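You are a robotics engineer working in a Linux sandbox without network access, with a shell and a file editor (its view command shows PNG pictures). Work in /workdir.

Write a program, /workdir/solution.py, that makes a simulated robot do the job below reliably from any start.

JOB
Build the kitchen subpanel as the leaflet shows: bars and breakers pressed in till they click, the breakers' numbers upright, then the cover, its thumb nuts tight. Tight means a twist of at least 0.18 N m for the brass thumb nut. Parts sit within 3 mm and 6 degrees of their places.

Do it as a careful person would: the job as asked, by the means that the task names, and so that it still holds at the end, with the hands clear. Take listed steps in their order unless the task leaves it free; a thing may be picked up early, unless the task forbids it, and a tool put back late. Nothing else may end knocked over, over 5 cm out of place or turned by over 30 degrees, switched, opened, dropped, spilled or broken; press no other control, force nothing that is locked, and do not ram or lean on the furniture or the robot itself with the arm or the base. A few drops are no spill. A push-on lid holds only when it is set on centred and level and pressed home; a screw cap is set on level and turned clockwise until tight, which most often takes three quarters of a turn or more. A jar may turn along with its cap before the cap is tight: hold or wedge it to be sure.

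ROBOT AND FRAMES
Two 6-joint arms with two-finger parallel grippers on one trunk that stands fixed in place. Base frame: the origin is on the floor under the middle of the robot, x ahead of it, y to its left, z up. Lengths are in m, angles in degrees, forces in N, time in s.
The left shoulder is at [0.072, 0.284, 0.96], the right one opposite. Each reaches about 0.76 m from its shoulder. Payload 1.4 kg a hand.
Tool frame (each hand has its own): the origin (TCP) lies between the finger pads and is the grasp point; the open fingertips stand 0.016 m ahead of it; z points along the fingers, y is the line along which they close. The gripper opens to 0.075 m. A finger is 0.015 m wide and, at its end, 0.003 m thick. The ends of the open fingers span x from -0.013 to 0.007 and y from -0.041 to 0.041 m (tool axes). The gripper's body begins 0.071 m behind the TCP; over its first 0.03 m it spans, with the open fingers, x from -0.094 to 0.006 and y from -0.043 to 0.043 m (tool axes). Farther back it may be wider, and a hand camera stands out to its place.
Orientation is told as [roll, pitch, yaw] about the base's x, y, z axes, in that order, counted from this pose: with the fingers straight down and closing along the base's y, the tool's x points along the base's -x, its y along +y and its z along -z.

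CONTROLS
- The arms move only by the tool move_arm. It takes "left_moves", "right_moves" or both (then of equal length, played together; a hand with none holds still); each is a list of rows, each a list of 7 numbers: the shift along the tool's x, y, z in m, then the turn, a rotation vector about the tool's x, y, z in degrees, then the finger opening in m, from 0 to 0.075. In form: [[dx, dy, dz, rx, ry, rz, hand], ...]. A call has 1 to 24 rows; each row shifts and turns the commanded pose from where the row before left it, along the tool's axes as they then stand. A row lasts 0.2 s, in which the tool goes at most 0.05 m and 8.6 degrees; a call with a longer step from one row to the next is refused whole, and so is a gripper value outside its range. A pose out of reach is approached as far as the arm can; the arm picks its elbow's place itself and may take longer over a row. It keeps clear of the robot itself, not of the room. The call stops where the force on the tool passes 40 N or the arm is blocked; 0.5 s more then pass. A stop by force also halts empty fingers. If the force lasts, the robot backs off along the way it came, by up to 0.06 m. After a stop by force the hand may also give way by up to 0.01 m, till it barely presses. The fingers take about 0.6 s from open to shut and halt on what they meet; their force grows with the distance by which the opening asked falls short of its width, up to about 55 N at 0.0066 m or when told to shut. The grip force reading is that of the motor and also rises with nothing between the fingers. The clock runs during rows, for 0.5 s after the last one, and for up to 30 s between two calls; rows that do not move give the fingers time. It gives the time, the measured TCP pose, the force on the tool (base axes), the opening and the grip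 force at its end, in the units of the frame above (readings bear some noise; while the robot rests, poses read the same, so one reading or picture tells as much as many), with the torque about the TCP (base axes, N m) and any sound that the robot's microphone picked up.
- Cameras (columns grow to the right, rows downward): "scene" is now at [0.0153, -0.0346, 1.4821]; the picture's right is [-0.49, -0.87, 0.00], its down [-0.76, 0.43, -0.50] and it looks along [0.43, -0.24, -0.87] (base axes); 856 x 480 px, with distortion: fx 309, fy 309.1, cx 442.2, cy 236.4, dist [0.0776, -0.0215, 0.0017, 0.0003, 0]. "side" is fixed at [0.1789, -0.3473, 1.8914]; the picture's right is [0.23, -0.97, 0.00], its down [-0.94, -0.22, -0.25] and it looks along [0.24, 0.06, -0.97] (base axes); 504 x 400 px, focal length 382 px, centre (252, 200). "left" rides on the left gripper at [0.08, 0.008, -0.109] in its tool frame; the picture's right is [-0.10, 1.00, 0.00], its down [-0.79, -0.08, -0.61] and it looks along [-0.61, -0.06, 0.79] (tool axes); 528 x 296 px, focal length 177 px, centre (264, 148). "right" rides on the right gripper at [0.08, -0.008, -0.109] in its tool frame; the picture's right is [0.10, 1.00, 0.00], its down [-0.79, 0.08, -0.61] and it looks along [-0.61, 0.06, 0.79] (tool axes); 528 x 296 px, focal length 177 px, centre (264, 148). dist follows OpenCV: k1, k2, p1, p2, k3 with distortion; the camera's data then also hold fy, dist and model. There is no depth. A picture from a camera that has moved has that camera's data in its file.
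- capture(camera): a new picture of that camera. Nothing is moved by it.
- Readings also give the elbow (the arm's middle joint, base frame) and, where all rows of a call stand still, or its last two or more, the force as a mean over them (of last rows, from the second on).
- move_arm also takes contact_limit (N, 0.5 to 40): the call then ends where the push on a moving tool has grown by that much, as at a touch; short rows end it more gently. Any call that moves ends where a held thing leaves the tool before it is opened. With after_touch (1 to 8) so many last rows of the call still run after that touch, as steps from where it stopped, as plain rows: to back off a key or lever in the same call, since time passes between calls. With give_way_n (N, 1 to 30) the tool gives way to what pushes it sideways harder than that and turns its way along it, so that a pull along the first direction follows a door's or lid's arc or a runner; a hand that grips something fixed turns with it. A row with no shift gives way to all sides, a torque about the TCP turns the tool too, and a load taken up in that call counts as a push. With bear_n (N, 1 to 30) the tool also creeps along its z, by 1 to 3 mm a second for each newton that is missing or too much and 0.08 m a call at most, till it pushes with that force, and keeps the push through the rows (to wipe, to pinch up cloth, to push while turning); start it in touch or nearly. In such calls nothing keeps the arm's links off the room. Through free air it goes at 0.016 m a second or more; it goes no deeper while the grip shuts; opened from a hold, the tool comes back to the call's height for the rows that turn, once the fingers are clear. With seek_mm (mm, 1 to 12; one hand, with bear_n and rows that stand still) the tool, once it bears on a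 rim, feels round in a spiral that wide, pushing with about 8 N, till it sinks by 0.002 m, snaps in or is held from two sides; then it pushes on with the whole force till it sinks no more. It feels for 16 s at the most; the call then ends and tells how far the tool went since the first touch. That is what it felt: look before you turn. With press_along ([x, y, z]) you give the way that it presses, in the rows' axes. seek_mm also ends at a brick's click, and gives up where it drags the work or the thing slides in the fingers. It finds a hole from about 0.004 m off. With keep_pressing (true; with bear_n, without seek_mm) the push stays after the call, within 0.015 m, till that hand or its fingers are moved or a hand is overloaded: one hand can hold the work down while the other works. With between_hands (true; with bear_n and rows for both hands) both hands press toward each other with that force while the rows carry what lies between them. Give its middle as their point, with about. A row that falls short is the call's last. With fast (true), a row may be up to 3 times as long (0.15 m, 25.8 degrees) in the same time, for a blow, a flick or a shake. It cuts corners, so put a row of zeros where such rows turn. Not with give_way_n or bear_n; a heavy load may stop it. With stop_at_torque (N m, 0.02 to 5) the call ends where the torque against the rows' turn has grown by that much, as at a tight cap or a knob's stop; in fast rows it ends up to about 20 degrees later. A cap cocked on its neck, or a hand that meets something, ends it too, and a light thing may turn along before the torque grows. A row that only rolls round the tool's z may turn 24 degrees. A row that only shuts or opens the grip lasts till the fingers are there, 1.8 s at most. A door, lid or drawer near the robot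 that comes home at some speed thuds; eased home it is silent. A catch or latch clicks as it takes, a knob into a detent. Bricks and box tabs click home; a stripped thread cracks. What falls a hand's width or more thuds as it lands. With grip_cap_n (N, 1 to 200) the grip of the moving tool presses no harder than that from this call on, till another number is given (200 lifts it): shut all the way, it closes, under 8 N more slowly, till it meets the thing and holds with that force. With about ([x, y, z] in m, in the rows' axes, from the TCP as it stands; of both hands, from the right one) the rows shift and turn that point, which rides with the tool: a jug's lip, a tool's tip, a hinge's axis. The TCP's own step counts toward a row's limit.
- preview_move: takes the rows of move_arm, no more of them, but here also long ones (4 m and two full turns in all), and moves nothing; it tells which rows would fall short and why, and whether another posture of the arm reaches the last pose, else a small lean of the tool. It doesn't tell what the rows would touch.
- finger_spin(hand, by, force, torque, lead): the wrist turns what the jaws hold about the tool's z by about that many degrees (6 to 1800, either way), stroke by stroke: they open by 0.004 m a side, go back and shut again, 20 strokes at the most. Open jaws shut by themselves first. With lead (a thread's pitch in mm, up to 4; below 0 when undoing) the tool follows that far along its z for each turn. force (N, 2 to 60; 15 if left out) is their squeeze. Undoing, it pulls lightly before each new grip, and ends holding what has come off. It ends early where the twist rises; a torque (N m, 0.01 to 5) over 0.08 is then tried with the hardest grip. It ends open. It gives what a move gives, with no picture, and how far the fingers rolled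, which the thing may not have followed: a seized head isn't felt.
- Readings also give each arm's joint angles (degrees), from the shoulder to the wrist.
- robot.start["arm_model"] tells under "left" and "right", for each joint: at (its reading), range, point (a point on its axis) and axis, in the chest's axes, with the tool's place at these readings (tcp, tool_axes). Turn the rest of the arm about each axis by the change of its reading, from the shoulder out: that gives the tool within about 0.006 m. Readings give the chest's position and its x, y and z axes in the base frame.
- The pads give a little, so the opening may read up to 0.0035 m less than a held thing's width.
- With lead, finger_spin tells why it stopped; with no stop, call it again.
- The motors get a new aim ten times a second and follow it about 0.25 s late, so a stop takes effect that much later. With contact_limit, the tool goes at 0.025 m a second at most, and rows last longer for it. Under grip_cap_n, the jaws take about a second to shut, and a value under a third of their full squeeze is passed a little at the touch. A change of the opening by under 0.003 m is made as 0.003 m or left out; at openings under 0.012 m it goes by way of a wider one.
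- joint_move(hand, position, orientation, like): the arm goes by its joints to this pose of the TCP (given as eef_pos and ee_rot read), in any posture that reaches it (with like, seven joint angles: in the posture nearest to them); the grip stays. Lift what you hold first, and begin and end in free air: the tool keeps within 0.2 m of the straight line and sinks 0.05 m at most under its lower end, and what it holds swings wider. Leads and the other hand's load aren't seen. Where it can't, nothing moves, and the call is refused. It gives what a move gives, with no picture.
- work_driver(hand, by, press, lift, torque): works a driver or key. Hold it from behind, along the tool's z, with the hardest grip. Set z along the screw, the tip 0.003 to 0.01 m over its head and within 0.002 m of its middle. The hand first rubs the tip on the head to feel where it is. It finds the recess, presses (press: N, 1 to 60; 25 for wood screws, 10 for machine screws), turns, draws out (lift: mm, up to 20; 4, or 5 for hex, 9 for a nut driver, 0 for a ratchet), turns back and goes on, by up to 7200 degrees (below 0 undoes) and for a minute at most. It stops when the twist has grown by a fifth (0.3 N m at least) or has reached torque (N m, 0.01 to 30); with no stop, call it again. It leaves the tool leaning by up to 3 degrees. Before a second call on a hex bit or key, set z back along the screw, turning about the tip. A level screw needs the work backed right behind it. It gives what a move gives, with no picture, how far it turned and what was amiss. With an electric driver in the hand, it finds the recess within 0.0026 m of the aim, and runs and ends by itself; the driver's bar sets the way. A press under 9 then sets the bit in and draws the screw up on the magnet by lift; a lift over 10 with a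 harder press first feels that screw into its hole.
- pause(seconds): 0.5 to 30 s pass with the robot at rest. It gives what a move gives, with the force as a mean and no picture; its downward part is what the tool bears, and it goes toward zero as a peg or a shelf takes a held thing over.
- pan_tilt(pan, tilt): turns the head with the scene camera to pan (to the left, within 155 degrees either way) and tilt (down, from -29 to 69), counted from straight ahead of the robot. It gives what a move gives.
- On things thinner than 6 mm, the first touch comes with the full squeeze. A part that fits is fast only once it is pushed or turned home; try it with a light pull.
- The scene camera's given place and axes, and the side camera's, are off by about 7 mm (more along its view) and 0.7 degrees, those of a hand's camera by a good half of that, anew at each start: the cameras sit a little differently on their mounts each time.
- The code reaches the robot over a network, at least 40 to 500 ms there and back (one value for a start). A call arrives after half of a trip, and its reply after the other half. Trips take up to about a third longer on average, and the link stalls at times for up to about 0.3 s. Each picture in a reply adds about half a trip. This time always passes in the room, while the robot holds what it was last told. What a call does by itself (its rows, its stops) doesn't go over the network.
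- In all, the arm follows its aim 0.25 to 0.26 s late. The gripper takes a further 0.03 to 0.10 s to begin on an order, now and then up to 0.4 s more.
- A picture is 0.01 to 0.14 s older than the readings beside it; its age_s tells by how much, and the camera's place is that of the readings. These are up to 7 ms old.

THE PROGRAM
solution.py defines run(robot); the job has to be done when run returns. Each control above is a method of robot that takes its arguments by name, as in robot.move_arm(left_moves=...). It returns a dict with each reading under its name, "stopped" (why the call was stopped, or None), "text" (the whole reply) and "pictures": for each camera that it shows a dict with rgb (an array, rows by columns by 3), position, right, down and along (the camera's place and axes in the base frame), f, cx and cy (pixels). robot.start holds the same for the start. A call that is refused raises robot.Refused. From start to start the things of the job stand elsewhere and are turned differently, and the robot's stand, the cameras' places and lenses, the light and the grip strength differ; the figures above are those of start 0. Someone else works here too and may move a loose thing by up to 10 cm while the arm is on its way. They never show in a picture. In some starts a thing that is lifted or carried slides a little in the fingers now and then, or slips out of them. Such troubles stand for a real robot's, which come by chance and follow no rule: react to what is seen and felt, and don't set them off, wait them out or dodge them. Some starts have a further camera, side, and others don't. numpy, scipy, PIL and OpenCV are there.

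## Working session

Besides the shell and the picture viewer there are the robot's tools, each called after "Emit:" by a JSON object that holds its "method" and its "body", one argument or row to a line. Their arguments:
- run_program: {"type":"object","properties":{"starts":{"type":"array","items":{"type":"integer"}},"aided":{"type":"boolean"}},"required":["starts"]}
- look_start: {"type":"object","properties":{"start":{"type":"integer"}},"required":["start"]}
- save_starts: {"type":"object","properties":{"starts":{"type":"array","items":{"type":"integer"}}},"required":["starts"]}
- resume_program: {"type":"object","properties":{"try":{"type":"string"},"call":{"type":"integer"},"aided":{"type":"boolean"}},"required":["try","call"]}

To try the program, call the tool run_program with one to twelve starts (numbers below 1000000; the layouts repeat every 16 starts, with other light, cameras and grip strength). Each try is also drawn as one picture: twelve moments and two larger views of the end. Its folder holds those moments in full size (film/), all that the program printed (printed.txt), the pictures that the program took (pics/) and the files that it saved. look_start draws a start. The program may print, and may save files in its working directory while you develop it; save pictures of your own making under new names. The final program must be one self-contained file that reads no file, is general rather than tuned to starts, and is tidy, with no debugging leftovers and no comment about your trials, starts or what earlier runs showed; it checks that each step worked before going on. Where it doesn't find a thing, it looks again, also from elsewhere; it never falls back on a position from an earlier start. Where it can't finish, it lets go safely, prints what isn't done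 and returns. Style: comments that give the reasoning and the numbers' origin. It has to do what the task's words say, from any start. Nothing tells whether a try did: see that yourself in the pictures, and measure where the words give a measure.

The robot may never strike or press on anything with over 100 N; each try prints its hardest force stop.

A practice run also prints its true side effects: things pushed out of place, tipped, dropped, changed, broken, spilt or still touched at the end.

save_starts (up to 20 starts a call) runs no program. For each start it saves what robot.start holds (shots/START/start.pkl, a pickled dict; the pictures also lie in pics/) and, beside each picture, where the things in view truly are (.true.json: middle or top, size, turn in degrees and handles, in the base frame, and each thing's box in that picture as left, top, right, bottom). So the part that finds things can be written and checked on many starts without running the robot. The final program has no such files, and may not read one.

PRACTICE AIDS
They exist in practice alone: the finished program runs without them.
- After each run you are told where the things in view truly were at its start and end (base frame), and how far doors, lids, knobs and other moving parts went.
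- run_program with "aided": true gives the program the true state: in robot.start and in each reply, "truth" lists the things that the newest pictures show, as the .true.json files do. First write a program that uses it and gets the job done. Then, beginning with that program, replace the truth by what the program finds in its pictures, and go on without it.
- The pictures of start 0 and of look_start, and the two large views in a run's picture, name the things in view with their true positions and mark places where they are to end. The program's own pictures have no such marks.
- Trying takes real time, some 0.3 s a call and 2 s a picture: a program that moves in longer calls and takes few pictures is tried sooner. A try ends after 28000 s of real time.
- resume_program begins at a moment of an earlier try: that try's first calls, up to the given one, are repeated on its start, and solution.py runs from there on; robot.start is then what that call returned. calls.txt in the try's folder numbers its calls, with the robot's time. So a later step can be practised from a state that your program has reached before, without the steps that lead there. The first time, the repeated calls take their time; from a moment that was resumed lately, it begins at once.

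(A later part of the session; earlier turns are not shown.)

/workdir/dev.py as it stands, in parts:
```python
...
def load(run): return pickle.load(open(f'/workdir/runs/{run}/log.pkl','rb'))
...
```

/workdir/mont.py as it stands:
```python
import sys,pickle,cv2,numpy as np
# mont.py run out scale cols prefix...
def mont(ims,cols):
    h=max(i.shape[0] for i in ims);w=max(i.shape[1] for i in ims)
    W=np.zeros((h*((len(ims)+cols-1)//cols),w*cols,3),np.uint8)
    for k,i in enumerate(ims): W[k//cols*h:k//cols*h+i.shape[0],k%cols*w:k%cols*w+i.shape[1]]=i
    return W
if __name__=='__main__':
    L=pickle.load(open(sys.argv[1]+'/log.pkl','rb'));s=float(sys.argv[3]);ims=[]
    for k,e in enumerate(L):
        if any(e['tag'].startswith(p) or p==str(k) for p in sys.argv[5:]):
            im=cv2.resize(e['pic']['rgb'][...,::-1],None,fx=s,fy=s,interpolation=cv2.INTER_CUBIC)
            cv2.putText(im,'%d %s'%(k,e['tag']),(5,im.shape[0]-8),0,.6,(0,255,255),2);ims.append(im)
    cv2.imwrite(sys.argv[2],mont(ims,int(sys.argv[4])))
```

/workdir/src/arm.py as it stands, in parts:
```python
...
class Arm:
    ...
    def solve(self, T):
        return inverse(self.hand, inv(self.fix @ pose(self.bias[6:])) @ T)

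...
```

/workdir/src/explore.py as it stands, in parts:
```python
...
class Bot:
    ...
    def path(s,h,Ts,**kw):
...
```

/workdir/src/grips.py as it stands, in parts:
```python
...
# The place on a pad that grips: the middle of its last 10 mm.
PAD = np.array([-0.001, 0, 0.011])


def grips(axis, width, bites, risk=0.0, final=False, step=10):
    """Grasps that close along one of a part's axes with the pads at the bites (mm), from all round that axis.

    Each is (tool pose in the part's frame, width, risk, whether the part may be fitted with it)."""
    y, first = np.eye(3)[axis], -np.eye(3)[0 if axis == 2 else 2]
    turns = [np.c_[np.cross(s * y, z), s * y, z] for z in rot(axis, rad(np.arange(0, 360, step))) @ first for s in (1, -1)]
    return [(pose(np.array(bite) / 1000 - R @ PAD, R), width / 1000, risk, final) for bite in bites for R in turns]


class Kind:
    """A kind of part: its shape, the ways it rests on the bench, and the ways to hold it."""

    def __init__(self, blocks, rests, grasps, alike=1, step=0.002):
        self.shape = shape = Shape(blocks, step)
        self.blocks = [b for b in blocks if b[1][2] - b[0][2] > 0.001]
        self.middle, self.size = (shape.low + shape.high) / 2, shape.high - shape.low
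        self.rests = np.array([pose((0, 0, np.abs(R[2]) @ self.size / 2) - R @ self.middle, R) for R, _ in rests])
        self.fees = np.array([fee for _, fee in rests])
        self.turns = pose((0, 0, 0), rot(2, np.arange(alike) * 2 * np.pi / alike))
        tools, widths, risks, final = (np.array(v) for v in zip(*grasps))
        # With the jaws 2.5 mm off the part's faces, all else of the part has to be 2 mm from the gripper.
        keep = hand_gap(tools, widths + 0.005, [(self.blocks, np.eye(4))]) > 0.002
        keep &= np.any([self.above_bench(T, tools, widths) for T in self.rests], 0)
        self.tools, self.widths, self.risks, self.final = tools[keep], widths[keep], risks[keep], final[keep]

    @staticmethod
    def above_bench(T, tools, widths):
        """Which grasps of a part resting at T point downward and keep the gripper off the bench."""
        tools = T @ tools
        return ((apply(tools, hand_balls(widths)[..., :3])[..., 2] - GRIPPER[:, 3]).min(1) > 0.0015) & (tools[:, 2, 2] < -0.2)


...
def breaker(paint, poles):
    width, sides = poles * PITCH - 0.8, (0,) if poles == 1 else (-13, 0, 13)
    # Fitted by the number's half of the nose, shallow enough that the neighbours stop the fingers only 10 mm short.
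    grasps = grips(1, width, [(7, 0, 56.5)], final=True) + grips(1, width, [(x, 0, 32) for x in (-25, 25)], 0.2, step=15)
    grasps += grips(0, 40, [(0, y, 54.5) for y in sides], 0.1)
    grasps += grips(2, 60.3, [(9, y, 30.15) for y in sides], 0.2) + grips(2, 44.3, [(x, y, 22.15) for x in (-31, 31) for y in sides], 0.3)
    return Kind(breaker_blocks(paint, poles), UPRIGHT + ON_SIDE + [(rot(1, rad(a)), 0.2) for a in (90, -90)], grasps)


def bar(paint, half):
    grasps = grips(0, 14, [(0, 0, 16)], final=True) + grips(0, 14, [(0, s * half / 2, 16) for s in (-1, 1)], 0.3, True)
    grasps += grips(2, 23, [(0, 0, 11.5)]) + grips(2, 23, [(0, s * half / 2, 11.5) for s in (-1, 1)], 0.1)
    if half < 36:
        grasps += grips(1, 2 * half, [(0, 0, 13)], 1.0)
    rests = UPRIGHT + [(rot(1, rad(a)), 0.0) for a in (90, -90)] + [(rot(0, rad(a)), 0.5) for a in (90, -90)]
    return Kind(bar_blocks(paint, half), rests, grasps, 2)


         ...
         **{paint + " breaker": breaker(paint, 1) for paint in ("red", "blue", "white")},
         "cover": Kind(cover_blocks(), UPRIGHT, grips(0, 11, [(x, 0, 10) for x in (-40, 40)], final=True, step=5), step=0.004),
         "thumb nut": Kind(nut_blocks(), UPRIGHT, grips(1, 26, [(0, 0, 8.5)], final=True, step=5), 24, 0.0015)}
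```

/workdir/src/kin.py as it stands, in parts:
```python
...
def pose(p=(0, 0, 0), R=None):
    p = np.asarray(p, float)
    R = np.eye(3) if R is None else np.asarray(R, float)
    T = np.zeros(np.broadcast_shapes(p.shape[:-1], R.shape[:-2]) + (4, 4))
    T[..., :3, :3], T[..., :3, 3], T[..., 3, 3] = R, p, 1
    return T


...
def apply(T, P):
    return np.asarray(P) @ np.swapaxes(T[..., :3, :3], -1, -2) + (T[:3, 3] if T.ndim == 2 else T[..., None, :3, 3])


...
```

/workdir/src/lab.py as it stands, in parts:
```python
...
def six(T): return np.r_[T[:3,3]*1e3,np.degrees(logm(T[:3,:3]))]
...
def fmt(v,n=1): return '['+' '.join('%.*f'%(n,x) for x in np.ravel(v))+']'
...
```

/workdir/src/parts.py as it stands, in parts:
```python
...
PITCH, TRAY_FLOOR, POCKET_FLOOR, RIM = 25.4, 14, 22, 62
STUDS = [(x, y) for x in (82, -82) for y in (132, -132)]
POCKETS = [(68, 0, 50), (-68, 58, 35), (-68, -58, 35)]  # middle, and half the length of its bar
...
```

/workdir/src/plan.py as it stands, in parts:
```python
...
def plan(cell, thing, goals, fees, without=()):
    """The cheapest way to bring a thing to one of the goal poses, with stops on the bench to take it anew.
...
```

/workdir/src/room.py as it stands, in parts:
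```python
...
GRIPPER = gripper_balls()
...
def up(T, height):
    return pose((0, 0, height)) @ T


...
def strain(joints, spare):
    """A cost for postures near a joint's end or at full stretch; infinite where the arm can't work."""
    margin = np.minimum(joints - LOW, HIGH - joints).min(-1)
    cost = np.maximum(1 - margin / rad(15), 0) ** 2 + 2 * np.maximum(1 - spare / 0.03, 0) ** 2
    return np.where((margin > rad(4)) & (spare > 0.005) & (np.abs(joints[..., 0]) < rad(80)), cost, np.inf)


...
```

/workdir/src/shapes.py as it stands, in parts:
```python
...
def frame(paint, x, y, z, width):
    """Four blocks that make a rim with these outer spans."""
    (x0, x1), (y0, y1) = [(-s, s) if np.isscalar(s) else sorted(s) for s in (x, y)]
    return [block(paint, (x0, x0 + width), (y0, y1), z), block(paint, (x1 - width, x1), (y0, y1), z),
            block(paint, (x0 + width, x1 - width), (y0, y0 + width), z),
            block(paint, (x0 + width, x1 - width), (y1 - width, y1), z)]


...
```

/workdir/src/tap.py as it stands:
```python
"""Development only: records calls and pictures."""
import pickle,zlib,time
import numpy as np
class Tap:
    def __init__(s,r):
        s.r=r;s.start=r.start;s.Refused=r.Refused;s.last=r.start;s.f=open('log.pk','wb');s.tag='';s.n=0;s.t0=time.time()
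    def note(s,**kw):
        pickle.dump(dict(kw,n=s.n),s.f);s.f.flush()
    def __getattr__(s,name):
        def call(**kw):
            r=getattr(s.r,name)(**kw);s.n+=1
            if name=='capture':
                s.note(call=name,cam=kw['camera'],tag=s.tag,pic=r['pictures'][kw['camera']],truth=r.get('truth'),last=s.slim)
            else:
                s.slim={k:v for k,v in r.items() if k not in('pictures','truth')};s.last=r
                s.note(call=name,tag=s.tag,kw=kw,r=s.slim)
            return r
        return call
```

```bash
cd /workdir && cat >> src/plan.py <<'EOF'


def seat(x, y, z):
    return pose(np.array([x, y, z]) / 1000)


def blade(k):
    return seat(0, (4.5 - k) * PITCH, TRAY_FLOOR)


# The leaflet's steps 2 to 8: each part and its seat in the box's frame. Blades count from the left.
LEAFLET = ([("ground bar", seat(*POCKETS[0][:2], POCKET_FLOOR))] + [("neutral bar", seat(x, y, POCKET_FLOOR)) for x, y, _ in POCKETS[1:]]
           + [("green breaker", blade(3.5))] + [("red breaker", blade(k)) for k in (0, 5, 6)]
           + [("blue breaker", blade(k)) for k in (1, 7, 9)] + [("white breaker", blade(k)) for k in (2, 8)]
           + [("cover", seat(0, 0, RIM))] + [("thumb nut", seat(x, y, RIM + 2)) for x, y in STUDS])


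def goals_for(name, S):
    """The poses in which a part may be let go over its seat S, and a fee for each."""
    kind = KINDS[name]
    if "bar" in name:
        # Beyond the upright hand's reach a bar goes in tilted on its near edge; under 31 degrees it falls onto its foot.
        tilts, edge = np.arange(0, 25, 4), pose((-0.007, 0, 0))
        poses = S @ edge @ pose((0, 0, 0), rot(1, -rad(tilts))) @ inv(edge)
        return (poses[:, None] @ kind.turns).reshape(-1, 4, 4), np.repeat((tilts / 12) ** 2, 2)
    return up(S, 0.01 if "breaker" in name else 0) @ kind.turns, np.zeros(len(kind.turns))
EOF
cat > tplan.py <<'EOF'
import sys,time,os;os.environ['OPENBLAS_NUM_THREADS']='1';sys.path[:0]=['/workdir/src']
import dev,pickle
from lab import *
def restof(k,T): return 'USSEEX'[int(np.argmax(k.rests[:,2,:3]@T[2,:3]))]
def desc(t,steps):
    k=t.kind;o=restof(k,t.T)
    for a,g,A,B in steps:
        lean=lambda T:np.degrees(np.arccos(-(T@k.tools[g])[2,2]))
        o+='-%s%s%.0f/%.0f-%s'%(a.hand[0],'xyz'[np.abs(k.tools[g][:3,1]).argmax()],lean(A),lean(B),restof(k,B))
    return o
if __name__=='__main__':
 for s in map(int,sys.argv[1:]):
    C=pickle.load(open(f'data/{s}.det','rb'));t0=time.time();out=[];n=0
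    for a in C.arms: a.bias[:]=0;a.fix=np.eye(4)
    for name,S in LEAFLET:
        S=C.box@S;G,fees=goals_for(name,S)
        cand=[t for t in C.things if t.name==name and not t.home and t.T is not None]
        if not cand: continue
        res=[plan(C,t,G,fees) for t in cand];i=int(np.argmin([r[0] for r in res]));t=cand[i];c,steps=res[i]
        if steps is None:
            m=apply(inv(C.box)@t.T,t.kind.middle);far=min(np.linalg.norm(t.T[:2,3]-b[:2]) for b in BASE.values())
            free=plan(C,t,G,fees,[u for u in C.things if not u.home])[0]
            out.append('NONE %s %s at %s r%.2f free %.1f'%(name,restof(t.kind,t.T),fmt(m[:2]*1e3,0),far,free))
        else:
            n+=len(steps)
            if c-1.5*len(steps)>3.5 or len(steps)>3: out.append('%s %.1f %s'%(name,c,desc(t,steps)))
        t.T,t.home=S,True
    print(s,'%.0fs'%(time.time()-t0),n,out,flush=True)
EOF
(python tplan.py 0 1 2 3 4 5 6 > o1 2>&1 & python tplan.py 7 8 9 10 11 12 13 14 > o2 2>&1; wait); cat o1 o2
```

```text
0 5s 10 ['ground bar 6.9 S-rz60/30-E-rx70/21-U', 'NONE neutral bar S at [-2 170] r0.56 free inf', 'NONE neutral bar U at [-99 -49] r0.38 free 4.7', 'NONE red breaker S at [-214 -59] r0.24 free inf', 'NONE red breaker U at [-50 -173] r0.43 free inf', 'NONE blue breaker U at [-172 -371] r0.40 free inf', 'NONE blue breaker U at [-103 -263] r0.41 free inf', 'NONE white breaker S at [147 -336] r0.69 free inf', 'NONE white breaker S at [-110 -1] r0.42 free inf', 'NONE cover U at [-24 325] r0.49 free inf', 'NONE thumb nut U at [-187 173] r0.40 free inf', 'NONE thumb nut U at [145 -106] r0.62 free inf']
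1 6s 10 ['NONE ground bar S at [-134 108] r0.38 free inf', 'NONE neutral bar S at [-125 -2] r0.46 free inf', 'NONE green breaker S at [167 -78] r0.72 free inf', 'NONE red breaker S at [-49 -222] r0.47 free inf', 'NONE red breaker S at [-229 -164] r0.31 free inf', 'NONE blue breaker S at [118 -238] r0.62 free inf', 'NONE blue breaker U at [-169 -335] r0.32 free inf', 'NONE white breaker S at [66 -375] r0.53 free inf', 'NONE white breaker S at [-196 -400] r0.33 free inf', 'NONE cover U at [-33 307] r0.45 free inf', 'NONE thumb nut U at [-171 -26] r0.43 free inf']
2 5s 14 ['NONE red breaker S at [113 -190] r0.60 free inf', 'NONE red breaker S at [136 -307] r0.59 free inf', 'NONE blue breaker S at [22 -240] r0.47 free inf', 'NONE blue breaker S at [91 -460] r0.63 free inf', 'NONE white breaker S at [-203 -299] r0.29 free inf', 'NONE white breaker S at [-75 -264] r0.44 free inf', 'NONE cover U at [-20 317] r0.46 free inf']
3 5s 12 ['ground bar 7.0 S-rz30/60-E-rx70/21-U', 'NONE neutral bar E at [198 -5] r0.72 free inf', 'NONE red breaker S at [136 -309] r0.67 free inf', 'NONE red breaker S at [-201 -254] r0.27 free inf', 'NONE blue breaker S at [-113 -374] r0.39 free inf', 'NONE blue breaker S at [-52 -431] r0.52 free inf', 'NONE blue breaker S at [71 -428] r0.57 free inf', 'NONE white breaker S at [-85 -259] r0.44 free inf', 'NONE white breaker S at [-187 -388] r0.34 free inf', 'NONE cover U at [-95 333] r0.40 free inf', 'NONE thumb nut U at [-127 198] r0.42 free inf']
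4 4s 16 ['ground bar 8.0 S-rz20/70-E-rx70/25-U', 'NONE red breaker S at [-102 -413] r0.47 free inf', 'NONE red breaker S at [-185 -411] r0.34 free inf', 'NONE blue breaker S at [34 -203] r0.57 free inf', 'NONE blue breaker U at [81 -316] r0.59 free inf', 'NONE white breaker S at [-185 -290] r0.30 free inf', 'NONE white breaker U at [-76 -219] r0.43 free inf', 'NONE cover U at [26 281] r0.53 free inf', 'NONE thumb nut U at [-202 97] r0.40 free inf', 'NONE thumb nut U at [-206 -43] r0.36 free inf']
5 5s 12 ['NONE neutral bar S at [-126 59] r0.42 free inf', 'NONE red breaker S at [185 -75] r0.73 free inf', 'NONE red breaker S at [-177 -422] r0.34 free inf', 'NONE blue breaker S at [166 -202] r0.63 free inf', 'NONE blue breaker S at [-79 -313] r0.40 free inf', 'NONE white breaker S at [169 -356] r0.63 free inf', 'NONE white breaker S at [65 -303] r0.52 free inf', 'NONE cover U at [16 297] r0.49 free inf']
6 6s 15 ['ground bar 7.9 S-rz20/70-E-rx70/23-U', 'NONE red breaker S at [-194 -287] r0.29 free inf', 'NONE red breaker S at [159 -413] r0.68 free inf', 'NONE blue breaker S at [-90 -227] r0.39 free inf', 'NONE blue breaker S at [177 -295] r0.63 free inf', 'NONE white breaker S at [147 -174] r0.64 free inf', 'NONE white breaker S at [-78 -403] r0.43 free inf', 'NONE cover U at [25 309] r0.51 free inf']
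7 5s 13 ['ground bar 7.3 S-lz60/30-E-lx70/21-U', 'NONE neutral bar S at [144 -181] r0.67 free inf', 'NONE red breaker S at [-109 -430] r0.35 free inf', 'NONE red breaker U at [-61 -430] r0.42 free inf', 'NONE blue breaker S at [-123 -332] r0.36 free inf', 'NONE blue breaker S at [-196 -429] r0.32 free inf', 'NONE white breaker S at [34 -428] r0.52 free inf', 'NONE white breaker S at [145 -389] r0.64 free inf', 'NONE thumb nut U at [-180 33] r0.34 free inf']
8 4s 13 ['ground bar 13.2 S-lz20/70-E-lx40/50-U-rx10/26-U', 'NONE neutral bar S at [158 -62] r0.74 free inf', 'NONE red breaker S at [32 -347] r0.57 free inf', 'NONE red breaker S at [148 -379] r0.71 free inf', 'NONE blue breaker S at [38 -229] r0.60 free inf', 'NONE blue breaker S at [-69 -425] r0.54 free inf', 'NONE white breaker S at [-134 -102] r0.40 free inf', 'NONE white breaker S at [-81 -220] r0.48 free inf', 'NONE cover U at [-14 299] r0.53 free inf', 'NONE thumb nut U at [-121 82] r0.50 free inf', 'NONE thumb nut U at [-121 28] r0.51 free inf']
9 5s 28 ['NONE neutral bar S at [132 -48] r0.56 free inf', 'NONE white breaker S at [-191 -280] r0.38 free inf']
10 5s 11 ['NONE green breaker S at [169 -246] r0.64 free inf', 'NONE red breaker S at [161 -114] r0.64 free inf', 'NONE red breaker S at [111 -399] r0.60 free inf', 'NONE blue breaker S at [-49 -281] r0.47 free inf', 'NONE blue breaker S at [-40 -392] r0.46 free inf', 'NONE white breaker S at [-30 -205] r0.44 free inf', 'NONE white breaker S at [-164 -336] r0.39 free inf', 'NONE cover U at [49 321] r0.55 free inf', 'NONE thumb nut U at [-185 101] r0.43 free inf']
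11 5s 11 ['NONE ground bar S at [169 -129] r0.68 free inf', 'NONE red breaker S at [60 -442] r0.60 free inf', 'NONE red breaker S at [-50 -401] r0.47 free inf', 'NONE blue breaker U at [47 -310] r0.55 free inf', 'NONE blue breaker S at [-61 -295] r0.41 free inf', 'NONE white breaker S at [-137 -105] r0.38 free inf', 'NONE white breaker U at [-52 -218] r0.46 free inf', 'NONE cover U at [-21 296] r0.48 free inf', 'NONE thumb nut U at [-210 -28] r0.39 free inf', 'NONE thumb nut U at [-139 -202] r0.37 free inf']
12 4s 12 ['ground bar 8.2 S-rz20/70-E-rx70/25-U', 'NONE red breaker S at [-50 -295] r0.43 free inf', 'NONE red breaker S at [-238 -378] r0.23 free inf', 'NONE blue breaker S at [-166 -340] r0.36 free inf', 'NONE blue breaker S at [-64 -413] r0.46 free inf', 'NONE white breaker S at [-61 -210] r0.40 free inf', 'NONE white breaker S at [81 -440] r0.61 free inf', 'NONE cover U at [-58 317] r0.44 free inf', 'NONE thumb nut U at [-186 65] r0.39 free inf', 'NONE thumb nut U at [-167 -145] r0.36 free inf']
13 5s 18 ['NONE red breaker S at [-41 -204] r0.46 free inf', 'NONE red breaker S at [-74 -395] r0.43 free inf', 'NONE blue breaker S at [-177 -354] r0.29 free inf', 'NONE blue breaker S at [120 -303] r0.65 free inf', 'NONE white breaker S at [-172 -229] r0.33 free inf', 'NONE white breaker S at [100 -423] r0.55 free inf', 'NONE thumb nut U at [-221 -138] r0.38 free inf']
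14 4s 15 ['ground bar 13.8 S-lz30/60-E-lx50/40-U-lx10/26-U', 'NONE red breaker S at [-21 -253] r0.49 free inf', 'NONE red breaker S at [-135 -301] r0.38 free inf', 'NONE blue breaker S at [-85 -417] r0.43 free inf', 'NONE blue breaker S at [-230 -255] r0.35 free inf', 'NONE white breaker S at [-210 -23] r0.45 free inf', 'NONE white breaker U at [-169 -413] r0.38 free inf', 'NONE cover U at [-66 306] r0.48 free inf', 'NONE thumb nut U at [-212 35] r0.40 free inf', 'NONE thumb nut U at [1 -176] r0.57 free inf']
```

```bash
cd /workdir && python - <<'EOF'
s=open('src/grips.py').read()
a=s.index('def grips');b=s.index('class Kind')
s=s[:a]+'''def grips(axis, width, bites, risk=0.0, fitting=False, step=10):
    """Grasps that close along one of a part's axes with the pads at the bites (mm), from all round that axis.

    Each is (tool pose in the part's frame, width, risk, whether the part may be fitted with it).
    For fitting, a bite's height is that of the fingers' lowest point, since that is what must clear the neighbours."""
    y, first = np.eye(3)[axis], -np.eye(3)[0 if axis == 2 else 2]
    turns = [np.c_[np.cross(s * y, z), s * y, z] for z in rot(axis, rad(np.arange(0, 360, step))) @ first for s in (1, -1)]
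    tools = [pose(np.array(bite) / 1000 - R @ PAD, R) for bite in bites for R in turns]
    if fitting:
        tools = [up(T, -(((FINGERS[:, :3] - PAD) @ T[2, :3]) - FINGERS[:, 3]).min()) for T in tools if T[2, 2] < -0.45]
    return [(T, width / 1000, risk, fitting) for T in tools]


'''+s[b:]
s=s.replace("PAD = np.array([-0.001, 0, 0.011])","PAD = np.array([-0.001, 0, 0.011])\nFINGERS = GRIPPER[(GRIPPER[:, 4] != 0) & (GRIPPER[:, 2] > 0)]")
s=s.replace("grips(1, width, [(7, 0, 56.5)], final=True)","grips(1, width, [(7, 0, 51)], 0, True)")
s=s.replace("grips(2, 60.3, [(9, y, 30.15) for y in sides], 0.2) + grips(2, 44.3, [(x, y, 22.15) for x in (-31, 31) for y in sides], 0.3)","grips(2, 44.3, [(x, y, 22.15) for x in (-31, 31) for y in sides], 0.2)")
s=s.replace("grips(0, 14, [(0, 0, 16)], final=True) + grips(0, 14, [(0, s * half / 2, 16) for s in (-1, 1)], 0.3, True)","grips(0, 14, [(0, 0, 10)], 0, True) + grips(0, 14, [(0, s * half / 2, 10) for s in (-1, 1)], 0.3, True)\n    grasps += grips(0, 14, [(0, s * half / 2, 11.5) for s in (-1, 1)], 0.1)")
s=s.replace("grips(0, 11, [(x, 0, 10) for x in (-40, 40)], final=True, step=5)","grips(0, 11, [(x, 0, 5) for x in (-40, 40)], 0, True, 5)")
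s=s.replace("grips(1, 26, [(0, 0, 8.5)], final=True, step=5)","grips(1, 26, [(0, 0, 3.5)], 0, True, 5)")
open('src/grips.py','w').write(s)
s=open('src/plan.py').read()
s=s.replace('return up(S, 0.01 if "breaker" in name else 0)','return up(S, 0.014 if "breaker" in name else 0.002)')
open('src/plan.py','w').write(s)
EOF
(python tplan.py 0 1 2 3 4 5 6 > o1 2>&1 & python tplan.py 7 8 9 10 11 12 13 14 > o2 2>&1; wait); cat o1 o2
```

```text
0 6s 24 ['ground bar 6.8 S-rz60/30-E-rx70/21-U', 'NONE neutral bar S at [-2 170] r0.56 free inf', 'NONE neutral bar U at [-99 -49] r0.38 free 4.5', 'NONE cover U at [-24 325] r0.49 free inf', 'NONE thumb nut U at [145 -106] r0.62 free inf']
1 6s 27 ['NONE ground bar S at [-134 108] r0.38 free inf', 'NONE neutral bar S at [-125 -2] r0.46 free inf', 'NONE green breaker S at [167 -78] r0.72 free inf']
2 5s 27 ['NONE red breaker S at [136 -307] r0.59 free 5.7']
3 5s 26 ['ground bar 6.8 S-rz30/60-E-rx70/23-U', 'NONE neutral bar E at [198 -5] r0.72 free inf', 'NONE blue breaker S at [71 -428] r0.57 free inf', 'NONE cover U at [-95 333] r0.40 free inf']
4 5s 28 ['ground bar 7.7 S-rz20/70-E-rx70/25-U']
5 5s 25 ['NONE neutral bar S at [-126 59] r0.42 free inf', 'NONE red breaker S at [185 -75] r0.73 free inf']
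6 6s 26 ['ground bar 7.7 S-rz20/70-E-rx70/23-U', 'NONE blue breaker S at [177 -295] r0.63 free inf', 'NONE white breaker S at [147 -174] r0.64 free inf']
7 5s 25 ['ground bar 7.1 S-lz60/30-E-lx60/32-U', 'NONE neutral bar S at [144 -181] r0.67 free inf', 'NONE red breaker S at [-109 -430] r0.35 free 4.0']
8 5s 28 ['ground bar 11.9 S-lz20/70-E-rx70/31-U', 'NONE neutral bar S at [158 -62] r0.74 free inf', 'NONE red breaker S at [148 -379] r0.71 free 5.6']
9 5s 29 ['NONE neutral bar S at [132 -48] r0.56 free inf']
10 5s 24 ['NONE green breaker S at [169 -246] r0.64 free inf', 'NONE red breaker S at [161 -114] r0.64 free inf', 'NONE red breaker S at [111 -399] r0.60 free inf']
11 5s 23 ['NONE ground bar S at [169 -129] r0.68 free inf', 'NONE red breaker S at [60 -442] r0.60 free 3.4']
12 5s 28 ['ground bar 7.9 S-rz20/70-E-rx70/25-U']
13 6s 31 ['NONE white breaker S at [100 -423] r0.55 free inf']
14 4s 31 ['ground bar 11.9 S-lz30/60-E-lx70/31-U']
```

```bash
cd /workdir && python - <<'EOF'
s=open('src/grips.py').read()
s=s.replace("grasps += grips(2, 23, [(0, 0, 11.5)]) + grips(2, 23, [(0, s * half / 2, 11.5) for s in (-1, 1)], 0.1)","grasps += grips(2, 23, [(x, s * 0.6 * half, 11.5) for x in (-2.5, 2.5) for s in (-1, 0, 1)], 0.1)")
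s=s.replace("grips(1, 2 * half, [(0, 0, 13)], 1.0)","grips(1, 2 * half, [(x, 0, 14) for x in (-2.5, 2.5)], 0.8)")
open('src/grips.py','w').write(s)
EOF
cat > t1.py <<'EOF'
import sys,time,os;os.environ['OPENBLAS_NUM_THREADS']='1';sys.path[:0]=['/workdir/src']
import dev,pickle
from lab import *
for s in (0,3,8):
    C=pickle.load(open(f'data/{s}.det','rb'))
    for a in C.arms: a.bias[:]=0;a.fix=np.eye(4)
    t=C.things[0];k=t.kind;S=C.box@LEAFLET[12][1]
    print(s,six(t.T),six(S))
    for a in C.arms:
        for g,G in enumerate(k.tools):
            q0,s0=a.solve(t.T@G);q1,s1=a.solve(S@G)
            c0,c1=strain(q0,s0),strain(q1,s1)
            if np.isfinite(c1): print(a.hand,g,fmt(G[:3,3]*1e3,0),fmt(G[:3,2],2),'| pick',fmt(np.degrees(q0),0),'%.3f'%s0,'%.1f'%c0,'| put',fmt(np.degrees(q1),0),'%.3f'%s1,'%.1f'%c1)
EOF
python t1.py
```

```text
0 [517.2 130.6 730.    0.    0.   95.5] [ 539.5 -194.8  792.     0.     0.    -0.2]
right 0 [-40 1 21] [0.00 0.00 -1.00] | pick [38 87 -76 -11 -0 -33] -0.105 inf | put [8 46 -11 -35 -0 -98] 0.082 0.0
right 1 [-40 -1 21] [0.00 0.00 -1.00] | pick [43 87 -76 -10 -0 143] -0.034 inf | put [19 50 -19 -31 -0 71] 0.062 0.0
right 2 [-40 0 21] [0.00 0.09 -1.00] | pick [37 88 -76 -7 3 -32] -0.123 inf | put [6 45 -9 -37 5 -96] 0.086 0.0
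right 3 [-40 -2 21] [0.00 0.09 -1.00] | pick [42 87 -76 -6 3 144] -0.052 inf | put [17 48 -17 -33 5 73] 0.068 0.0
right 4 [-40 -1 22] [0.00 0.17 -0.98] | pick [37 88 -76 -3 5 -31] -0.141 inf | put [4 46 -8 -38 10 -94] 0.089 0.0
right 5 [-40 -3 22] [0.00 0.17 -0.98] | pick [41 86 -76 -2 6 145] -0.070 inf | put [15 47 -14 -35 10 75] 0.074 0.0
right 6 [-40 -2 22] [0.00 0.26 -0.97] | pick [36 89 -76 0 8 -30] -0.158 inf | put [2 46 -7 -39 15 -93] 0.091 0.0
right 7 [-40 -4 22] [0.00 0.26 -0.97] | pick [40 87 -76 2 8 146] -0.089 inf | put [13 46 -12 -37 15 76] 0.078 0.0
right 8 [-40 -3 22] [0.00 0.34 -0.94] | pick [35 90 -76 4 10 -29] -0.176 inf | put [1 47 -7 -40 20 -91] 0.092 0.0
right 9 [-40 -5 22] [0.00 0.34 -0.94] | pick [39 87 -76 6 11 148] -0.107 inf | put [11 45 -11 -38 20 78] 0.082 0.0
right 10 [-40 -4 22] [0.00 0.42 -0.91] | pick [35 91 -76 8 12 -27] -0.192 inf | put [-1 48 -7 -41 25 -89] 0.092 0.0
right 11 [-40 -6 21] [0.00 0.42 -0.91] | pick [38 87 -76 10 13 150] -0.126 inf | put [9 44 -9 -39 25 80] 0.086 0.0
right 12 [-40 -5 22] [0.00 0.50 -0.87] | pick [34 92 -76 11 14 -26] -0.209 inf | put [-3 49 -7 -41 30 -87] 0.092 0.0
right 13 [-40 -6 21] [0.00 0.50 -0.87] | pick [38 88 -76 14 15 151] -0.144 inf | put [7 44 -8 -40 30 82] 0.089 0.0
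right 14 [-40 -5 22] [0.00 0.57 -0.82] | pick [34 93 -76 15 16 -24] -0.224 inf | put [-4 51 -7 -41 35 -85] 0.091 0.0
right 15 [-40 -7 21] [0.00 0.57 -0.82] | pick [37 89 -76 18 17 153] -0.162 inf | put [5 44 -7 -41 35 84] 0.091 0.0
right 16 [-40 -6 21] [0.00 0.64 -0.77] | pick [34 94 -76 19 18 -22] -0.239 inf | put [-5 53 -8 -41 40 -83] 0.089 0.0
right 17 [-40 -8 20] [0.00 0.64 -0.77] | pick [36 90 -76 22 19 155] -0.179 inf | put [3 45 -7 -41 40 86] 0.092 0.0
right 18 [-40 -8 20] [0.00 0.71 -0.71] | pick [36 90 -76 27 21 158] -0.197 inf | put [1 46 -7 -41 45 88] 0.092 0.0
right 19 [-40 -9 19] [0.00 0.77 -0.64] | pick [35 91 -76 31 22 160] -0.213 inf | put [-0 47 -7 -40 50 90] 0.092 0.0
right 26 [-40 6 21] [0.00 -0.50 -0.87] | pick [43 81 -63 -42 -18 -34] 0.003 inf | put [20 55 -27 -16 -28 -113] 0.046 0.4
right 27 [-40 5 22] [0.00 -0.50 -0.87] | pick [48 65 -21 -67 -20 141] 0.059 inf | put [28 70 -46 -9 -26 59] 0.018 0.7
right 28 [-40 6 21] [0.00 -0.42 -0.91] | pick [42 87 -76 -31 -15 -34] -0.014 inf | put [18 52 -23 -21 -24 -110] 0.054 0.2
right 29 [-40 4 22] [0.00 -0.42 -0.91] | pick [48 67 -28 -58 -16 141] 0.045 inf | put [26 65 -40 -14 -22 61] 0.026 0.1
right 30 [-40 5 22] [0.00 -0.34 -0.94] | pick [41 86 -76 -27 -12 -34] -0.032 inf | put [16 50 -20 -24 -19 -107] 0.061 0.1
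right 31 [-40 3 22] [0.00 -0.34 -0.94] | pick [47 70 -36 -49 -13 141] 0.031 inf | put [25 61 -34 -18 -18 63] 0.034 0.0
right 32 [-40 4 22] [0.00 -0.26 -0.97] | pick [41 86 -76 -22 -9 -34] -0.050 inf | put [14 48 -17 -28 -15 -105] 0.067 0.0
right 33 [-40 2 22] [0.00 -0.26 -0.97] | pick [46 74 -48 -38 -10 141] 0.016 inf | put [24 58 -30 -22 -14 65] 0.042 0.0
right 34 [-40 3 22] [0.00 -0.17 -0.98] | pick [40 86 -76 -19 -6 -34] -0.068 inf | put [12 47 -15 -30 -10 -102] 0.073 0.0
right 35 [-40 1 22] [0.00 -0.17 -0.98] | pick [45 88 -76 -19 -6 141] -0.000 inf | put [22 55 -26 -25 -9 67] 0.049 0.0
right 36 [-40 2 21] [0.00 -0.09 -1.00] | pick [39 87 -76 -15 -3 -33] -0.086 inf | put [10 46 -12 -33 -5 -100] 0.078 0.0
right 37 [-40 -0 21] [0.00 -0.09 -1.00] | pick [44 87 -76 -15 -3 142] -0.017 inf | put [20 53 -22 -28 -5 69] 0.056 0.0
right 40 [40 0 21] [0.00 0.09 -1.00] | pick [43 88 -76 -8 3 -37] -0.168 inf | put [5 70 -57 -14 5 -95] 0.008 1.2
right 42 [40 -1 22] [0.00 0.17 -0.98] | pick [42 88 -76 -4 6 -36] -0.185 inf | put [4 69 -54 -16 10 -94] 0.010 0.9
right 44 [40 -2 22] [0.00 0.26 -0.97] | pick [42 89 -76 -0 9 -35] -0.202 inf | put [2 69 -52 -18 15 -92] 0.012 0.8
right 46 [40 -3 22] [0.00 0.34 -0.94] | pick [41 90 -76 3 11 -34] -0.218 inf | put [0 70 -51 -19 20 -91] 0.013 0.7
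right 48 [40 -4 22] [0.00 0.42 -0.91] | pick [40 91 -76 7 14 -32] -0.234 inf | put [-1 71 -50 -20 25 -89] 0.013 0.6
right 49 [40 -6 21] [0.00 0.42 -0.91] | pick [44 87 -76 9 15 144] -0.171 inf | put [8 69 -56 -17 25 81] 0.008 1.1
right 50 [40 -5 22] [0.00 0.50 -0.87] | pick [40 91 -76 10 16 -31] -0.249 inf | put [-2 72 -51 -20 30 -88] 0.013 0.7
right 51 [40 -6 21] [0.00 0.50 -0.87] | pick [43 88 -76 13 18 146] -0.188 inf | put [6 68 -54 -18 30 83] 0.010 0.9
right 52 [40 -5 22] [0.00 0.57 -0.82] | pick [39 92 -76 14 19 -29] -0.264 inf | put [-4 74 -52 -20 35 -86] 0.012 0.7
right 53 [40 -7 21] [0.00 0.57 -0.82] | pick [43 89 -76 17 20 148] -0.205 inf | put [4 68 -52 -19 35 85] 0.012 0.7
right 54 [40 -6 21] [0.00 0.64 -0.77] | pick [39 94 -76 18 21 -27] -0.279 inf | put [-5 76 -53 -19 40 -84] 0.010 0.9
right 55 [40 -8 20] [0.00 0.64 -0.77] | pick [42 89 -76 21 22 151] -0.222 inf | put [3 68 -51 -20 40 86] 0.013 0.6
right 56 [40 -8 20] [0.00 0.71 -0.71] | pick [41 90 -76 25 24 153] -0.238 inf | put [1 69 -50 -20 45 88] 0.013 0.6
right 57 [40 -9 19] [0.00 0.77 -0.64] | pick [41 91 -76 29 26 156] -0.254 inf | put [-0 70 -51 -19 50 90] 0.013 0.7
3 [452.9 223.1 730.   -0.   -0.  -92. ] [ 547.  -110.5  792.     0.     0.    -0.1]
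left 20 [-40 9 19] [0.00 -0.77 -0.64] | pick [-5 92 -76 34 -2 -178] -0.025 inf | put [-34 63 -34 -63 -39 -44] 0.035 0.0
left 21 [-40 8 20] [0.00 -0.71 -0.71] | pick [-5 91 -76 30 -2 -178] -0.007 inf | put [-35 66 -43 -53 -35 -45] 0.022 0.2
left 22 [-40 8 20] [0.00 -0.64 -0.77] | pick [-5 78 -52 14 -2 -178] 0.012 inf | put [-36 72 -56 -42 -31 -46] 0.008 1.0
right 0 [-40 1 21] [0.00 0.00 -1.00] | pick [58 87 -76 -11 -0 120] -0.129 inf | put [18 52 -22 -30 -0 -108] 0.056 0.1
right 1 [-40 -1 21] [0.00 0.00 -1.00] | pick [52 87 -76 -11 -0 -54] -0.176 inf | put [27 62 -42 -21 -0 62] 0.023 0.1
right 2 [-40 0 21] [0.00 0.09 -1.00] | pick [59 88 -76 -14 -4 119] -0.119 inf | put [16 51 -19 -33 5 -106] 0.063 0.1
right 3 [-40 -2 21] [0.00 0.09 -1.00] | pick [53 87 -76 -14 -4 -55] -0.164 inf | put [26 59 -35 -25 4 64] 0.032 0.0
right 4 [-40 -1 22] [0.00 0.17 -0.98] | pick [60 88 -76 -16 -9 118] -0.109 inf | put [15 50 -16 -36 10 -105] 0.070 0.0
right 5 [-40 -3 22] [0.00 0.17 -0.98] | pick [54 87 -76 -16 -8 -56] -0.151 inf | put [24 56 -30 -29 9 65] 0.041 0.0
right 6 [-40 -2 22] [0.00 0.26 -0.97] | pick [62 89 -76 -19 -13 117] -0.099 inf | put [13 49 -13 -39 15 -103] 0.075 0.0
right 7 [-40 -4 22] [0.00 0.26 -0.97] | pick [55 87 -76 -19 -13 -56] -0.139 inf | put [23 53 -26 -33 14 67] 0.049 0.0
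right 8 [-40 -3 22] [0.00 0.34 -0.94] | pick [63 89 -76 -22 -18 117] -0.090 inf | put [11 49 -11 -42 20 -102] 0.080 0.0
right 9 [-40 -5 22] [0.00 0.34 -0.94] | pick [56 87 -76 -21 -17 -57] -0.127 inf | put [21 51 -22 -37 19 68] 0.057 0.0
right 10 [-40 -4 22] [0.00 0.42 -0.91] | pick [64 90 -76 -25 -23 116] -0.082 inf | put [10 50 -10 -44 25 -101] 0.085 0.0
right 11 [-40 -6 21] [0.00 0.42 -0.91] | pick [58 87 -76 -24 -21 -57] -0.116 inf | put [19 50 -18 -40 24 69] 0.064 0.0
right 12 [-40 -5 22] [0.00 0.50 -0.87] | pick [65 91 -76 -28 -27 116] -0.075 inf | put [8 50 -8 -47 30 -99] 0.088 0.0
right 13 [-40 -6 21] [0.00 0.50 -0.87] | pick [59 87 -76 -27 -26 -57] -0.105 inf | put [17 48 -15 -43 29 70] 0.071 0.0
right 14 [-40 -5 22] [0.00 0.57 -0.82] | pick [66 93 -76 -31 -32 117] -0.069 inf | put [7 51 -7 -49 35 -98] 0.091 0.0
right 15 [-40 -7 21] [0.00 0.57 -0.82] | pick [60 88 -76 -30 -30 -57] -0.095 inf | put [15 48 -13 -46 34 71] 0.078 0.0
right 16 [-40 -6 21] [0.00 0.64 -0.77] | pick [66 94 -76 -35 -37 117] -0.063 inf | put [5 53 -7 -51 40 -97] 0.093 0.0
right 17 [-40 -8 20] [0.00 0.64 -0.77] | pick [61 89 -76 -33 -35 -56] -0.085 inf | put [14 47 -10 -48 39 72] 0.083 0.0
right 18 [-40 -8 20] [0.00 0.71 -0.71] | pick [62 89 -76 -37 -40 -56] -0.075 inf | put [12 47 -8 -51 44 73] 0.088 0.0
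right 19 [-40 -9 19] [0.00 0.77 -0.64] | pick [63 90 -76 -41 -44 -54] -0.066 inf | put [10 47 -6 -53 49 74] 0.093 0.0
right 34 [-40 3 22] [0.00 -0.17 -0.98] | pick [56 87 -76 -5 8 123] -0.153 inf | put [22 56 -31 -21 -9 -112] 0.040 0.4
right 36 [-40 2 21] [0.00 -0.09 -1.00] | pick [57 87 -76 -8 4 121] -0.141 inf | put [20 54 -26 -26 -5 -110] 0.048 0.2
right 37 [-40 -0 21] [0.00 -0.09 -1.00] | pick [51 88 -76 -9 4 -53] -0.189 inf | put [29 67 -50 -15 -4 61] 0.014 0.6
right 48 [40 -4 22] [0.00 0.42 -0.91] | pick [60 90 -76 -26 -22 120] -0.009 inf | put [8 75 -60 -19 25 -99] 0.005 1.3
right 50 [40 -5 22] [0.00 0.50 -0.87] | pick [61 92 -76 -30 -27 120] -0.001 inf | put [7 74 -56 -23 30 -98] 0.008 1.0
right 52 [40 -5 22] [0.00 0.57 -0.82] | pick [62 84 -58 -43 -31 120] 0.007 inf | put [6 74 -53 -25 35 -97] 0.011 0.8
right 54 [40 -6 21] [0.00 0.64 -0.77] | pick [63 82 -51 -51 -36 121] 0.013 inf | put [5 75 -51 -27 40 -96] 0.012 0.7
right 56 [40 -8 20] [0.00 0.71 -0.71] | pick [59 89 -76 -39 -38 -52] -0.001 inf | put [10 71 -55 -26 44 76] 0.009 1.0
right 57 [40 -9 19] [0.00 0.77 -0.64] | pick [60 80 -55 -55 -42 -50] 0.009 1.0 | put [9 70 -51 -30 49 76] 0.012 0.7
8 [590.4 248.2 730.    0.    0.  102.8] [605.3 -50.3 792.    0.    0.    0.1]
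left 20 [-40 9 19] [0.00 -0.77 -0.64] | pick [-15 51 10 -108 21 19] 0.141 0.0 | put [-26 74 -57 -44 -44 -53] 0.007 1.2
right 6 [-40 -2 22] [0.00 0.26 -0.97] | pick [40 89 -76 1 7 -27] -0.299 inf | put [18 73 -60 -18 14 -108] 0.005 1.5
right 8 [-40 -3 22] [0.00 0.34 -0.94] | pick [40 90 -76 4 9 -26] -0.317 inf | put [16 70 -51 -24 19 -107] 0.012 0.8
right 10 [-40 -4 22] [0.00 0.42 -0.91] | pick [39 91 -76 8 11 -24] -0.334 inf | put [15 68 -46 -29 24 -106] 0.018 0.4
right 12 [-40 -5 22] [0.00 0.50 -0.87] | pick [39 91 -76 12 13 -23] -0.351 inf | put [14 67 -42 -33 29 -106] 0.023 0.1
right 14 [-40 -5 22] [0.00 0.57 -0.82] | pick [39 92 -76 16 15 -22] -0.366 inf | put [13 67 -39 -37 34 -105] 0.028 0.0
right 15 [-40 -7 21] [0.00 0.57 -0.82] | pick [41 89 -76 19 16 156] -0.302 inf | put [20 70 -56 -28 33 66] 0.008 1.1
right 16 [-40 -6 21] [0.00 0.64 -0.77] | pick [38 93 -76 20 16 -20] -0.381 inf | put [11 67 -36 -41 39 -105] 0.032 0.0
right 17 [-40 -8 20] [0.00 0.64 -0.77] | pick [40 90 -76 23 17 158] -0.320 inf | put [18 67 -48 -34 38 67] 0.016 0.4
right 18 [-40 -8 20] [0.00 0.71 -0.71] | pick [40 90 -76 27 19 160] -0.338 inf | put [17 65 -42 -39 43 67] 0.023 0.1
right 19 [-40 -9 19] [0.00 0.77 -0.64] | pick [40 91 -76 32 20 162] -0.355 inf | put [16 64 -37 -44 48 67] 0.030 0.0
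```

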